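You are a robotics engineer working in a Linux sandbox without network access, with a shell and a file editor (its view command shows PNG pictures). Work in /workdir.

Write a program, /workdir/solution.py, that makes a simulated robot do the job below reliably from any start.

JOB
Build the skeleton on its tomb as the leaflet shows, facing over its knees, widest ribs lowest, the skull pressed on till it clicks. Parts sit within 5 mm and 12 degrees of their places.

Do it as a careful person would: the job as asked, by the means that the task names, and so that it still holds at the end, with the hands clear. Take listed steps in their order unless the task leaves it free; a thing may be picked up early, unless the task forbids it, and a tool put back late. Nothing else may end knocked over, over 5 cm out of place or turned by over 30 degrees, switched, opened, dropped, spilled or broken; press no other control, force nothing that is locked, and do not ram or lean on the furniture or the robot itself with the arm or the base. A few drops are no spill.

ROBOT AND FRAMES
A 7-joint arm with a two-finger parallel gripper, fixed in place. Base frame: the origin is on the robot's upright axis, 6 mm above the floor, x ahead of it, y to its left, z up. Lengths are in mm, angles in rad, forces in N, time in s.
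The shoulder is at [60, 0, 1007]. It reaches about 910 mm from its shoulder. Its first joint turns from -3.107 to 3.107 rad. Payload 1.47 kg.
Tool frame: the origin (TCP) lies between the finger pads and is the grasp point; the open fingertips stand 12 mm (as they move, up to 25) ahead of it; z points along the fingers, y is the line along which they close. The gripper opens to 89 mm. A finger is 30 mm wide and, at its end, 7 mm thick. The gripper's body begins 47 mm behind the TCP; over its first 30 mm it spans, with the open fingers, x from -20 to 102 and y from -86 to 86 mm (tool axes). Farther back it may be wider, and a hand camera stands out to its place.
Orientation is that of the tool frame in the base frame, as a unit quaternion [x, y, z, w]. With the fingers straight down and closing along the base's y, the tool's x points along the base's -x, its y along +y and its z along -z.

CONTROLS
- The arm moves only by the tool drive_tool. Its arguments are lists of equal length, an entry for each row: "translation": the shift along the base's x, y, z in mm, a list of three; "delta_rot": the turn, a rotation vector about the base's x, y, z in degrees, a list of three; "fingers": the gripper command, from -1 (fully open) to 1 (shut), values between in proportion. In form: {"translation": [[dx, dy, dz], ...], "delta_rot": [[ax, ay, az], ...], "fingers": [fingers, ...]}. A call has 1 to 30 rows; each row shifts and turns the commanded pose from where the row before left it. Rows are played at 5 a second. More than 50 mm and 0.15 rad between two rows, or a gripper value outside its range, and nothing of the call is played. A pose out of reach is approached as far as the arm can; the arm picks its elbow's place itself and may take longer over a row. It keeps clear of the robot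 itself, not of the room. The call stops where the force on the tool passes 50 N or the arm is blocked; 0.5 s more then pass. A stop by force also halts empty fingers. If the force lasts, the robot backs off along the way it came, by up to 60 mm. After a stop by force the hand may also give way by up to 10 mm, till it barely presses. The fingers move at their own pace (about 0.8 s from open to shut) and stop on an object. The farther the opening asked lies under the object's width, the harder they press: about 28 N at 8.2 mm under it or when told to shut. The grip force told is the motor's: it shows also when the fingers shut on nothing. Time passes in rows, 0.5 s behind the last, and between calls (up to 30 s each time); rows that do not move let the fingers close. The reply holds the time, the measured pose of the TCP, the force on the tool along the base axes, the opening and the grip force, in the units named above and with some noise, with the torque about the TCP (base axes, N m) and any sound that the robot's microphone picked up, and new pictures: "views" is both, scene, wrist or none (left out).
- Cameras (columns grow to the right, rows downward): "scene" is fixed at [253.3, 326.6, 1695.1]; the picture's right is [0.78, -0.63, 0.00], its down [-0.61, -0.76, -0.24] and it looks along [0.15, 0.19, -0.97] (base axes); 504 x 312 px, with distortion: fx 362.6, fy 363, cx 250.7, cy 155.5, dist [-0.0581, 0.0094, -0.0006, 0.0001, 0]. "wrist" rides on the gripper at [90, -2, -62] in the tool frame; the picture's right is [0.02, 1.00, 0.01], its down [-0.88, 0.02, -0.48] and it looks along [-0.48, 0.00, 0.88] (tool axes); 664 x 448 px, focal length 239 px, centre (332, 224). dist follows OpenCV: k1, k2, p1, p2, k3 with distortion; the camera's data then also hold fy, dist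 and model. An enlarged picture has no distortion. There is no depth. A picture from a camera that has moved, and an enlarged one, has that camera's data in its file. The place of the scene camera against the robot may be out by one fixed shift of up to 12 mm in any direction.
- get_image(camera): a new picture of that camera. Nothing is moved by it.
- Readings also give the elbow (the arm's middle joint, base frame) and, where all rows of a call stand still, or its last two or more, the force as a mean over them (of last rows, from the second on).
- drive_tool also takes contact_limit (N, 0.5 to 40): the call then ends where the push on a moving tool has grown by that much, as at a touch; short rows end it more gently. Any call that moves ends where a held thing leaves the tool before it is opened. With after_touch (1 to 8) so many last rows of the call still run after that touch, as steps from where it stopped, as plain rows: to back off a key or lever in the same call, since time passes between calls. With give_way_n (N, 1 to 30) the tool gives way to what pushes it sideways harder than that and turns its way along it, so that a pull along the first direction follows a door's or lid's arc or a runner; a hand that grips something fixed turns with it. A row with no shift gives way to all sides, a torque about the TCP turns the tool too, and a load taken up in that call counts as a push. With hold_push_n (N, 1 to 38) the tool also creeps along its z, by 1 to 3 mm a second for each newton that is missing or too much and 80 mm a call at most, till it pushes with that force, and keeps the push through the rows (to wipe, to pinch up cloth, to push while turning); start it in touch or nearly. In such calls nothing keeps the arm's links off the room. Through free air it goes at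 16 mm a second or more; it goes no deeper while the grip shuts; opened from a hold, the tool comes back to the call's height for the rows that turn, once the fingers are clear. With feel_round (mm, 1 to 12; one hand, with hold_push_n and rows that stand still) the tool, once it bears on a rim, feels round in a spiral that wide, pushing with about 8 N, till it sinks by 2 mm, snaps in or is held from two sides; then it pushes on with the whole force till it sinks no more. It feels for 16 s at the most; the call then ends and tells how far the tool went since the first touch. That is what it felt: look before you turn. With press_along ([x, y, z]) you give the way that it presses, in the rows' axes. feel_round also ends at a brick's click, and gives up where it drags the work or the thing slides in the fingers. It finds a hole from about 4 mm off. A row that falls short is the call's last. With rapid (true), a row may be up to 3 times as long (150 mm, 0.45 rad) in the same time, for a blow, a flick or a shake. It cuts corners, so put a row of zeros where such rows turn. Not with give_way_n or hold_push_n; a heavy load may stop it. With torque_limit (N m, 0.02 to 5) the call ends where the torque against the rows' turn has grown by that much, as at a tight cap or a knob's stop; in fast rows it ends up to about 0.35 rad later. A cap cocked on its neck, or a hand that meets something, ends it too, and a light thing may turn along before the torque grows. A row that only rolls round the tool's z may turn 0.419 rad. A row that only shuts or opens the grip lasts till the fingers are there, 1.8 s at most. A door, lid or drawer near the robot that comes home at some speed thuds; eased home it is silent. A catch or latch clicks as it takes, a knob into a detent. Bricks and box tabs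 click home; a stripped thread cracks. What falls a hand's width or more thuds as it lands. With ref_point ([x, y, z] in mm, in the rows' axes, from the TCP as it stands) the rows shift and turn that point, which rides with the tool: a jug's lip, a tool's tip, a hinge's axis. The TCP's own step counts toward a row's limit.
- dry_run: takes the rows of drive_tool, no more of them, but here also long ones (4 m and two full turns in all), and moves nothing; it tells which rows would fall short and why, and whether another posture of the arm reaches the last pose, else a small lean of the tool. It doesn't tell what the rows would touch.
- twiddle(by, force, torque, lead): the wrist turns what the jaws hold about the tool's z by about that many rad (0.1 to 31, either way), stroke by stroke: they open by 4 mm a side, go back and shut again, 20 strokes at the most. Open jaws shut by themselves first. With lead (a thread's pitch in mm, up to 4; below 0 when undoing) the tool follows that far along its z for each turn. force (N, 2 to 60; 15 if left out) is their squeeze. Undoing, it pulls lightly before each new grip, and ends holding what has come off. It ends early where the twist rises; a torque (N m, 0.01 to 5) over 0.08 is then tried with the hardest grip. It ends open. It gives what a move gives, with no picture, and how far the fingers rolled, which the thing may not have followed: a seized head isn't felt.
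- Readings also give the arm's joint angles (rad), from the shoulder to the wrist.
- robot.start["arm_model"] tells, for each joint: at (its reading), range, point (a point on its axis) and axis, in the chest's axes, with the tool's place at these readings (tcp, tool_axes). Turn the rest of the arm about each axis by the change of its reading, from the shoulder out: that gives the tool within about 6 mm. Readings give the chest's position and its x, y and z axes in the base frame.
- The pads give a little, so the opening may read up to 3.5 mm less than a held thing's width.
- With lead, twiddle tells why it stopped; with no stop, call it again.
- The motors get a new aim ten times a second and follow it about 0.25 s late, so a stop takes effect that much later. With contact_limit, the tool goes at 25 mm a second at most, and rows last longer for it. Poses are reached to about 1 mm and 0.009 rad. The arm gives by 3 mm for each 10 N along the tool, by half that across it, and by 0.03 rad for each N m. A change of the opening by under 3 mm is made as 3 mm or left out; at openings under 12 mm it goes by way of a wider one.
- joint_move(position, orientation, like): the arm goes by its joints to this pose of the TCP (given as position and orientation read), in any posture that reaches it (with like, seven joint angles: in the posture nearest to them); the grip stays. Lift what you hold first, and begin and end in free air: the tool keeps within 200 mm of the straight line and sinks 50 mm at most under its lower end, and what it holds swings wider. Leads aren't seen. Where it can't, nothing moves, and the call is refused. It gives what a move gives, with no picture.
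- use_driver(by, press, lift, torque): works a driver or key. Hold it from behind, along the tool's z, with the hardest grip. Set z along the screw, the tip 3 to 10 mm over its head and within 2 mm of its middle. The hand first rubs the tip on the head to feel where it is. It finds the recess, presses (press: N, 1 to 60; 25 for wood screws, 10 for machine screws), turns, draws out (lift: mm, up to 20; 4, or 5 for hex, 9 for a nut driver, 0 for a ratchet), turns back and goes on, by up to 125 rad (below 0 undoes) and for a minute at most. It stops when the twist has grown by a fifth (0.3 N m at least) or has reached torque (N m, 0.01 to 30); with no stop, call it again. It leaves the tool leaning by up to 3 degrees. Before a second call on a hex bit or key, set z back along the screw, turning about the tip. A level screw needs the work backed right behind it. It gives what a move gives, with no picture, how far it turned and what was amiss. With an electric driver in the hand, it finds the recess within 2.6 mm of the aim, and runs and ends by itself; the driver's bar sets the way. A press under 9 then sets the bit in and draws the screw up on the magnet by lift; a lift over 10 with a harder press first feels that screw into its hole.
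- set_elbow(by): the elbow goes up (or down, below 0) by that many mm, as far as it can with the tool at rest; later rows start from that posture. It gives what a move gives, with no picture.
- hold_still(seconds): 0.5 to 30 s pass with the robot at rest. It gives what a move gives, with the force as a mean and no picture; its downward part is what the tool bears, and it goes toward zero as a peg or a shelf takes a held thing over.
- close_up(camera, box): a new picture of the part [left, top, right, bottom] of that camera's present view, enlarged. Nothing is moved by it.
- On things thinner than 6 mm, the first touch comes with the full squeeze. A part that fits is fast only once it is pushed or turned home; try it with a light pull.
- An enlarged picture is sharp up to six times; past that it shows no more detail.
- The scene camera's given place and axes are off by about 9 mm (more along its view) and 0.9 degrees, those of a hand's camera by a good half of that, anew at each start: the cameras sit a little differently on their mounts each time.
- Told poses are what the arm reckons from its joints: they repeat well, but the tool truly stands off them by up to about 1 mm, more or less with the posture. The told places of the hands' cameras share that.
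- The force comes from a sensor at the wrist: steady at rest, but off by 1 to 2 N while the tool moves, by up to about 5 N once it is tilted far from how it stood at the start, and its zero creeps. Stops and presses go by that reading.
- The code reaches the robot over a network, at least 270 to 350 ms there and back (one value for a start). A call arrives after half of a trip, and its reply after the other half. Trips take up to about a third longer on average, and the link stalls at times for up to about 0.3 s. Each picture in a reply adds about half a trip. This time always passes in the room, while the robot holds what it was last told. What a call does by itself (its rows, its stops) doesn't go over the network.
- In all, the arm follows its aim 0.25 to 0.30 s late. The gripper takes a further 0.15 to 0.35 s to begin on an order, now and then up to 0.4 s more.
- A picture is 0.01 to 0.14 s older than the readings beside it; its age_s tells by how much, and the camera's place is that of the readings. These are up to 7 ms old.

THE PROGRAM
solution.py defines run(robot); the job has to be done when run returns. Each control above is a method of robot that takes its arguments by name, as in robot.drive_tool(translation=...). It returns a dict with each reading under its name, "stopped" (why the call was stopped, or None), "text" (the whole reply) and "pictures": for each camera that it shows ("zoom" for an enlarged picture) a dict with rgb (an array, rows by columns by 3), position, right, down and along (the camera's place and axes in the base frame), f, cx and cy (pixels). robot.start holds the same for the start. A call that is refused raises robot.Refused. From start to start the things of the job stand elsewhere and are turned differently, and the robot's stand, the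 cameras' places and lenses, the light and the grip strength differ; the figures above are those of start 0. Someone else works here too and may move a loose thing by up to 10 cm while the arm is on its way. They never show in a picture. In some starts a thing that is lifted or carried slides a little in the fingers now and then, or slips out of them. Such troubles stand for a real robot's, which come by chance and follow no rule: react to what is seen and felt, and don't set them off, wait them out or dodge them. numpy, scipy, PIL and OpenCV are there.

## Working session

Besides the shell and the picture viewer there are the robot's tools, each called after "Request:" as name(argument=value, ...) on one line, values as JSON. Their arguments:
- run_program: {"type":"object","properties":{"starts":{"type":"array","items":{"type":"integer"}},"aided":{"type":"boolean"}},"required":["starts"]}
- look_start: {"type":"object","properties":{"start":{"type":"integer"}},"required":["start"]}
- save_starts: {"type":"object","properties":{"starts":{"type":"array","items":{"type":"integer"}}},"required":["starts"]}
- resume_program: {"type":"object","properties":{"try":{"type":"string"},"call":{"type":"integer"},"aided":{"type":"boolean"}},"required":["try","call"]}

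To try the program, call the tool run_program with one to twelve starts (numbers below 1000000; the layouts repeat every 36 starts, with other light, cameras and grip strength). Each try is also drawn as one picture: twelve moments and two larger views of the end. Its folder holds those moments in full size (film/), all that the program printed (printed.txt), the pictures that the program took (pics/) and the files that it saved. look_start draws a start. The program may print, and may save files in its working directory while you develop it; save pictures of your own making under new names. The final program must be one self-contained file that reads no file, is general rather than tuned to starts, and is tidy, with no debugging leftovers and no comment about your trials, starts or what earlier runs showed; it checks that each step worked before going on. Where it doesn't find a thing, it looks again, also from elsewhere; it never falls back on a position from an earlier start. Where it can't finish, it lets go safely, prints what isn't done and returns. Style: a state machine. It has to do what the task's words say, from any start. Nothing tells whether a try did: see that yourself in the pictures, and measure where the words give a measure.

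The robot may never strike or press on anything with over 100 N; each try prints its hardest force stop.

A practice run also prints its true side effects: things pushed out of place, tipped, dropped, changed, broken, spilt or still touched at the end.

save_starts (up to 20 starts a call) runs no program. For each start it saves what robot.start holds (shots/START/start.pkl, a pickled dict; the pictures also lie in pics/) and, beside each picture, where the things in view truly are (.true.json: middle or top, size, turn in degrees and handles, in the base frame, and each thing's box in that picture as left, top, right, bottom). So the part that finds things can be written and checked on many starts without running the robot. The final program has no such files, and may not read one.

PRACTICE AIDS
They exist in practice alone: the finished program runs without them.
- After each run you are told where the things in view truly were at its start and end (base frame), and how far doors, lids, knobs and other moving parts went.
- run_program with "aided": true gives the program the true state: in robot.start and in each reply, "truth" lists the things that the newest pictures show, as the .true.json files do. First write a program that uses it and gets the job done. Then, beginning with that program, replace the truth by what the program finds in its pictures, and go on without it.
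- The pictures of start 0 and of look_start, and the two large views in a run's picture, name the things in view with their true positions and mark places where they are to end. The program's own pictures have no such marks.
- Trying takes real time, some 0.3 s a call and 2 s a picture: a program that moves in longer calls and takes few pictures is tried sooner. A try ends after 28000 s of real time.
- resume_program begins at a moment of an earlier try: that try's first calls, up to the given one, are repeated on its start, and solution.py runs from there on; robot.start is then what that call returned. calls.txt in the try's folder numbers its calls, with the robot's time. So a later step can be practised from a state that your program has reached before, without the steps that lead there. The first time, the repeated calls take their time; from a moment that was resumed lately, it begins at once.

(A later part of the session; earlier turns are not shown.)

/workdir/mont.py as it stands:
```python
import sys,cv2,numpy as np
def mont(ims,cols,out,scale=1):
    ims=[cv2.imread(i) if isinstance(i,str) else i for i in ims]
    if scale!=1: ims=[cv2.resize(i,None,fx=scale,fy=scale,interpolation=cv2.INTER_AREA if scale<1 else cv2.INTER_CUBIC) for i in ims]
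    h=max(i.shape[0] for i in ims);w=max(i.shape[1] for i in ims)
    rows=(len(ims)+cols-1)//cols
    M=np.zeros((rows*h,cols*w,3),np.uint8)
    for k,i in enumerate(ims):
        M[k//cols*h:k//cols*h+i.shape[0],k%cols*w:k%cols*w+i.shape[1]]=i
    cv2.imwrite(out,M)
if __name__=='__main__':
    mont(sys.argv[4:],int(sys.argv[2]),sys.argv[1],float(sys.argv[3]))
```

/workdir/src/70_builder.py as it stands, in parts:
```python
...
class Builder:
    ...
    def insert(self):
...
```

View /workdir/runs/016_start0/film.png

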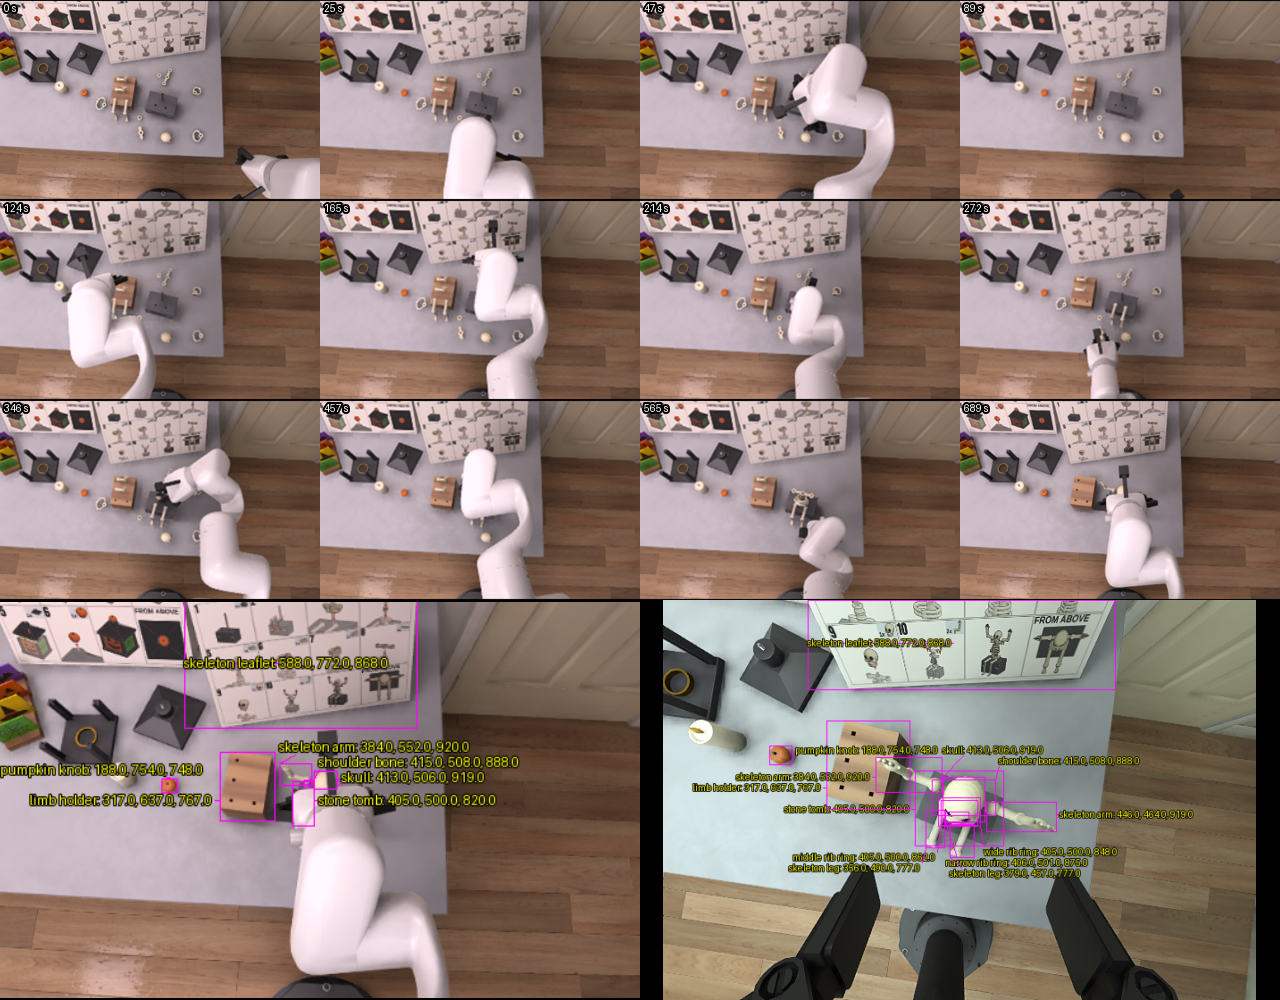

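```bash
cd /workdir && sed -n '238,244p' runs/016_start0/calls.txt; grep -n -E "!!|KEY|STOP|False" runs/016_start0/log.txt; cat > solution.py <<'E'
def run(robot):
    def go(dz,n,still=2,**k):
        r=robot.drive_tool(translation=[[0,0,dz]]*n+[[0,0,0]]*still,delta_rot=[[0,0,0]]*(n+still),fingers=[1]*(n+still),**k)
        print(dz*n,k,r['time'],r['position'],r['force'],r.get('mean force'),[l for l in r['text'].split('\n') if l.split(':')[0] not in('time','position','orientation','force','mean force','wrist_torque','opening','gripper_force','joint angles','elbow','chest position','chest axes') and 'allow' not in l])
    print(robot.start['position'])
    go(-1,4);go(-1,2);go(-1,2);go(-1,2);go(0,1);go(-1,2);go(-1,2);go(0,1);go(-1,2);go(-1,2);go(-1,2);go(0,3,hold_push_n=38);go(5,6)
E
cd runs/016_start0; python3 - <<'E'
import sys;sys.path.insert(0,'/workdir')
from mont import mont
import cv2,glob
ims=[]
for n in (25,27,28,30,35,55,60,62):
    im=cv2.imread(f'f{n:03d}.jpg');ims+=[im[:,i:i+664] for i in range(0,im.shape[1],664)]
mont(ims[:2]+ims[3:9],4,'/workdir/tmp/m.png',.62)
E
```

```text
238 592.1 s close_up
239 599.5 s drive_tool
240 601.6 s drive_tool
241 607.3 s drive_tool
242 610.0 s drive_tool
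243 615.2 s drive_tool
244 615.6 s close_up
48:   KEY c96 stopped in row 6 : the force on the tool changed by as much as was asked; the commanded pose now lies on the row's line, as far along as the tool got
49:   drive False err [-0.   0.1  5.3] F [0.2 0.2 0.4] op 10.6
```

Request:
resume_program(try="016_start0", call=240)

```text
start 0: the program ran to its end; ended at 625 s after 13 calls; force stops 0; side effects: bones skull is still touched; picture: runs/017_start0/film.png
truly, at the start (base frame, mm): stone tomb middle [404.0, 500.0, 820.0], turned -55.0 degrees; pelvis middle [270.0, 467.0, 743.0], turned -118.0 degrees; vertebra middle [485.0, 615.0, 739.0], turned -90.0 degrees; vertebra middle [305.0, 521.0, 739.0], turned -53.0 degrees; wide rib ring middle [216.0, 669.0, 740.0], turned -150.0 degrees; middle rib ring middle [442.0, 313.0, 740.0], turned -125.0 degrees; narrow rib ring middle [564.0, 457.0, 740.0], turned 90.0 degrees; shoulder bone middle [506.0, 586.0, 740.0], turned 27.0 degrees; skeleton leg middle [248.0, 603.0, 777.0], turned -46.0 degrees; skeleton arm middle [315.0, 641.0, 826.0], turned -46.0 degrees; skeleton leg middle [280.0, 569.0, 777.0], turned -46.0 degrees; skeleton arm middle [346.0, 670.0, 826.0], turned -46.0 degrees; skull middle [337.0, 389.0, 756.0], turned 44.0 degrees
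truly, at the end (base frame, mm): stone tomb middle [405.0, 500.0, 820.0], turned -55.0 degrees; pelvis middle [416.0, 508.0, 811.0], turned -55.0 degrees; vertebra middle [415.0, 508.0, 826.0], turned -55.0 degrees; vertebra middle [416.0, 508.0, 836.0], turned -52.0 degrees; wide rib ring middle [405.0, 500.0, 848.0], turned -55.0 degrees; middle rib ring middle [405.0, 500.0, 862.0], turned -54.0 degrees; narrow rib ring middle [406.0, 501.0, 875.0], turned -55.0 degrees; shoulder bone middle [415.0, 508.0, 888.0], turned -55.0 degrees; skeleton leg middle [379.0, 457.0, 777.0], turned -55.0 degrees; skeleton arm middle [315.0, 640.0, 826.0], turned -46.0 degrees; skeleton leg middle [356.0, 490.0, 777.0], turned -55.0 degrees; skeleton arm middle [345.0, 670.0, 826.0], turned -46.0 degrees; skull middle [413.0, 506.0, 918.0], turned -55.0 degrees; limb holder middle [317.0, 637.0, 767.0], turned -46.0 degrees; skeleton leaflet middle [588.0, 772.0, 868.0], turned -30.0 degrees; pumpkin knob middle [188.0, 754.0, 748.0], turned 111.0 degrees
[413.0, 504.9, 971.2]
-4 {} 603.7 [413.2, 505.1, 967.0] [0.6, 0.4, -0.4] [0.54, 0.38, -0.4] []
-2 {} 605.4 [413.4, 505.2, 965.4] [0.7, 0.6, 1.1] [0.58, 0.37, 0.88] []
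-2 {} 607.1 [413.5, 505.3, 965.3] [0.3, 0.2, 2.9] [0.31, 0.08, 3.01] []
-2 {} 608.8 [413.3, 505.2, 965.2] [0.7, 0.7, 5.0] [0.72, 0.56, 5.04] []
0 {} 610.3 [413.5, 505.5, 965.2] [-0.1, -0.7, 5.5] [-0.16, -0.56, 5.49] []
-2 {} 612.0 [413.5, 505.6, 965.2] [-1.0, -1.7, 8.1] [-0.97, -1.68, 8.02] []
-2 {} 613.7 [413.4, 505.5, 965.1] [-0.8, -1.4, 10.2] [-1.06, -1.87, 10.36] []
0 {} 615.2 [413.4, 505.5, 965.1] [-0.9, -1.2, 10.3] [-0.75, -1.45, 10.21] []
-2 {} 616.9 [413.4, 505.5, 965.1] [-1.2, -1.8, 12.7] [-1.08, -1.96, 12.73] []
-2 {} 618.6 [413.4, 505.7, 965.1] [-1.7, -2.8, 15.3] [-1.66, -2.81, 15.32] []
-2 {} 620.3 [413.8, 506.1, 965.1] [-2.0, -3.5, 17.8] [-2.06, -3.47, 17.72] []
0 {'hold_push_n': 38} 622.2 [415.6, 508.7, 963.9] [-3.1, -5.3, 37.3] [-3.05, -4.32, 31.21] ['heard: snap']
30 {} 624.7 [413.3, 505.2, 963.9] [0.4, 0.2, 2.0] [0.55, 0.31, 2.06] []
```

View /workdir/tmp/m.png

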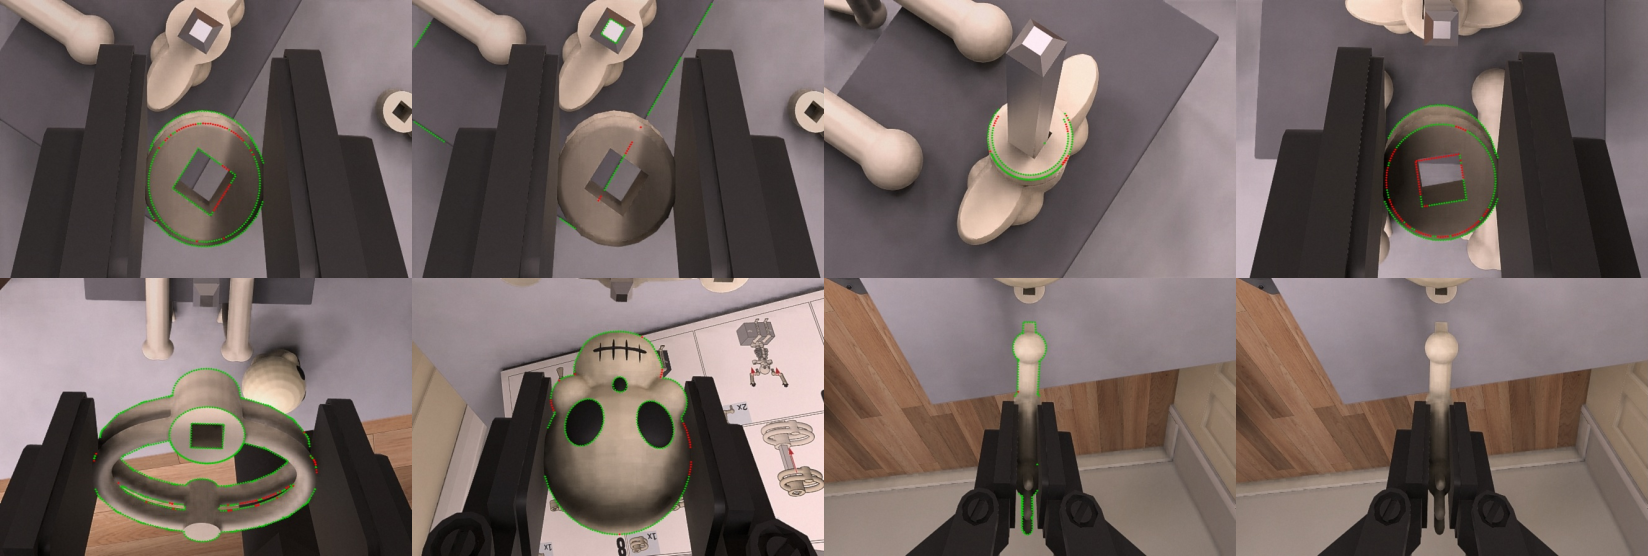

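```bash
cd /workdir && sed -n '30,56p' runs/016_start0/log.txt | cut -c1-120; cat > solution.py <<'E'
def run(robot):
    def go(d,n,still=2,**k):
        r=robot.drive_tool(translation=[d]*n+[[0,0,0]]*still,delta_rot=[[0,0,0]]*(n+still),fingers=[1]*(n+still),**k)
        print(d,n,k,r['time'],r['position'],r['orientation'],r.get('mean force',r['force']),r['wrist_torque'],[l[:150] for l in r['text'].split('\n') if l.split(':')[0] not in('time','position','orientation','force','mean force','wrist_torque','opening','gripper_force','joint angles','elbow','chest position','chest axes') and 'allow' not in l])
    print(robot.start['position'],robot.start['force'])
    go([0,0,-1],2)
    for i in range(7): go([0,0,-1],1)
    go([0,0,0],3,hold_push_n=8,feel_round=2)
    go([0,0,1],4)
E
```

```text
   fit#9 measure_tomb tomb 0.79 d [ 0.2 -0.3  0.1] r [ 0.  0. -0.] 
   drive True err [ 0.2 -0.2  0.4] F [-0.3  1.2  0.5] op 11.8
   drive True err [ 0.1 -0.1  0.2] F [-0.2  0.5  0.4] op 11.8
[217s c82] RELEASE step 0
   drive True err [ 0.1 -0.1  0.3] F [-0.   0.4  0.6] op 19.4
   fit#10 release leg 0.96 d [ 0.1 -0.3  0.2] r [ 1.2 -2.6  0. ] 
[223s c85] CHOOSE step 1
   plan leg w 11.0 mid [ 0.   0.  19.3] lean 9/5 sw 0.0/0.0 aside 15.0 cost 1.23 x [0.  1.  0.1]
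[223s c85] APPROACH step 1
   fit#11 approach leg 0.91 d [ 0.  -0.1  0. ] r [ 0.2  0.8 -0.2] 
[230s c87] GRIP step 1
   drive True err [ 0.3 -0.4  0.3] F [0.1 0.4 0.3] op 22.4
   drive True err [ 0.3 -0.4  0.4] F [-0.   0.4  0.4] op 10.6
[238s c90] CARRY step 1
[241s c91] INSERT step 1
   fit#12 measure_hold leg 0.99 d [-0.  -0.2  0.3] r [-0.2 -0.1 -0.2] 
   fit#13 measure_hold leg 0.99 d [ 0.  -0.2  0.3] r [-0.2 -0.1 -0.2] 
   fit#14 measure_tomb tomb 0.86 d [-0.3  0.3 -0.1] r [0. 0. 0.] 
   KEY c96 stopped in row 6 : the force on the tool changed by as much as was asked; the commanded pose now lies on the 
   drive False err [-0.   0.1  5.3] F [0.2 0.2 0.4] op 10.6
[250s c97] INSERT step 1
   fit#15 measure_hold leg 0.98 d [ 0.1 -0.  -0.1] r [0.1 0.  0. ] 
   fit#16 measure_hold leg 0.98 d [ 0.1 -0.  -0.1] r [0.1 0.  0. ] 
   fit#17 measure_tomb tomb 0.89 d [ 0.2  0.2 -0.1] r [0. 0. 0.] 
   drive True err [0.5 0.1 0.2] F [0.1 0.3 0.3] op 10.6
   drive True err [-0.   0.2  0.6] F [0.  0.3 0.8] op 10.6
[259s c103] RELEASE step 1
```

Request:
resume_program(try="016_start0", call=95)

```text
start 0: the program ran to its end; ended at 278 s after 10 calls; force stops 0; side effects: bones leg is still touched; picture: runs/018_start0/film.png
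truly, at the start (base frame, mm): stone tomb middle [404.0, 500.0, 820.0], turned -55.0 degrees; pelvis middle [270.0, 467.0, 743.0], turned -118.0 degrees; vertebra middle [485.0, 615.0, 739.0], turned -90.0 degrees; vertebra middle [305.0, 521.0, 739.0], turned -53.0 degrees; wide rib ring middle [216.0, 669.0, 740.0], turned -150.0 degrees; middle rib ring middle [442.0, 313.0, 740.0], turned -125.0 degrees; narrow rib ring middle [564.0, 457.0, 740.0], turned 90.0 degrees; shoulder bone middle [506.0, 586.0, 740.0], turned 27.0 degrees; skeleton leg middle [248.0, 603.0, 777.0], turned -46.0 degrees; skeleton arm middle [315.0, 641.0, 826.0], turned -46.0 degrees; skeleton leg middle [280.0, 569.0, 777.0], turned -46.0 degrees; skeleton arm middle [346.0, 670.0, 826.0], turned -46.0 degrees; skull middle [337.0, 389.0, 756.0], turned 44.0 degrees
truly, at the end (base frame, mm): stone tomb middle [404.0, 500.0, 820.0], turned -55.0 degrees; pelvis middle [270.0, 467.0, 743.0], turned -118.0 degrees; vertebra middle [485.0, 615.0, 739.0], turned -90.0 degrees; vertebra middle [305.0, 521.0, 739.0], turned -53.0 degrees; wide rib ring middle [216.0, 669.0, 740.0], turned -150.0 degrees; middle rib ring middle [442.0, 313.0, 740.0], turned -125.0 degrees; narrow rib ring middle [564.0, 457.0, 740.0], turned 90.0 degrees; shoulder bone middle [506.0, 586.0, 740.0], turned 27.0 degrees; skeleton leg middle [379.0, 457.0, 777.0], turned -55.0 degrees; skeleton arm middle [315.0, 640.0, 826.0], turned -46.0 degrees; skeleton leg middle [354.0, 491.0, 778.0], turned -57.0 degrees; skeleton arm middle [345.0, 670.0, 826.0], turned -46.0 degrees; skull middle [337.0, 389.0, 756.0], turned 44.0 degrees; limb holder middle [317.0, 637.0, 767.0], turned -46.0 degrees; pumpkin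 knob middle [188.0, 754.0, 748.0], turned 111.0 degrees; skeleton leaflet middle [588.0, 772.0, 868.0], turned -30.0 degrees
[360.0, 493.5, 843.0] [0.2, 0.3, 0.4]
[0, 0, -1] 2 {} 247.3 [360.2, 493.8, 841.2] [0.953, 0.301, 0.043, -0.017] [0.11, 0.28, 0.27] [-0.04, 0.03, 0.01] []
[0, 0, -1] 1 {} 248.9 [360.2, 493.7, 839.9] [0.953, 0.301, 0.043, -0.017] [0.09, 0.31, 0.33] [-0.05, 0.02, 0.01] []
[0, 0, -1] 1 {} 250.3 [360.3, 493.6, 838.8] [0.953, 0.301, 0.043, -0.017] [0.18, 0.02, 0.65] [-0.05, 0.01, 0.0] []
[0, 0, -1] 1 {} 251.8 [360.3, 493.6, 837.6] [0.953, 0.301, 0.043, -0.017] [0.25, 0.02, 0.37] [-0.06, 0.0, 0.0] []
[0, 0, -1] 1 {} 253.4 [360.4, 493.9, 836.8] [0.953, 0.301, 0.043, -0.017] [0.19, 0.24, 0.31] [-0.08, 0.03, 0.0] []
[0, 0, -1] 1 {} 254.8 [360.4, 493.9, 835.8] [0.953, 0.301, 0.043, -0.017] [0.17, 0.42, 0.43] [-0.08, 0.04, 0.0] []
[0, 0, -1] 1 {} 256.3 [360.4, 493.5, 834.7] [0.953, 0.301, 0.043, -0.017] [0.22, 0.36, 0.42] [-0.08, 0.03, 0.0] []
[0, 0, -1] 1 {} 257.9 [360.4, 493.5, 833.9] [0.953, 0.301, 0.043, -0.017] [0.24, 0.33, 0.41] [-0.07, 0.04, -0.01] []
[0, 0, 0] 3 {'hold_push_n': 8, 'feel_round': 2} 275.6 [359.0, 494.2, 828.0] [0.96, 0.274, 0.051, -0.022] [2.15, 0.3, 8.09] [-0.03, -0.14, 0.04] ['the tool went since the first touch: [-1.4, 0.4, -0.4]']
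[0, 0, 1] 4 {} 277.7 [359.1, 493.9, 828.0] [0.958, 0.282, 0.05, -0.02] [5.68, 4.38, 2.16] [0.1, -0.14, 0.03] []
```

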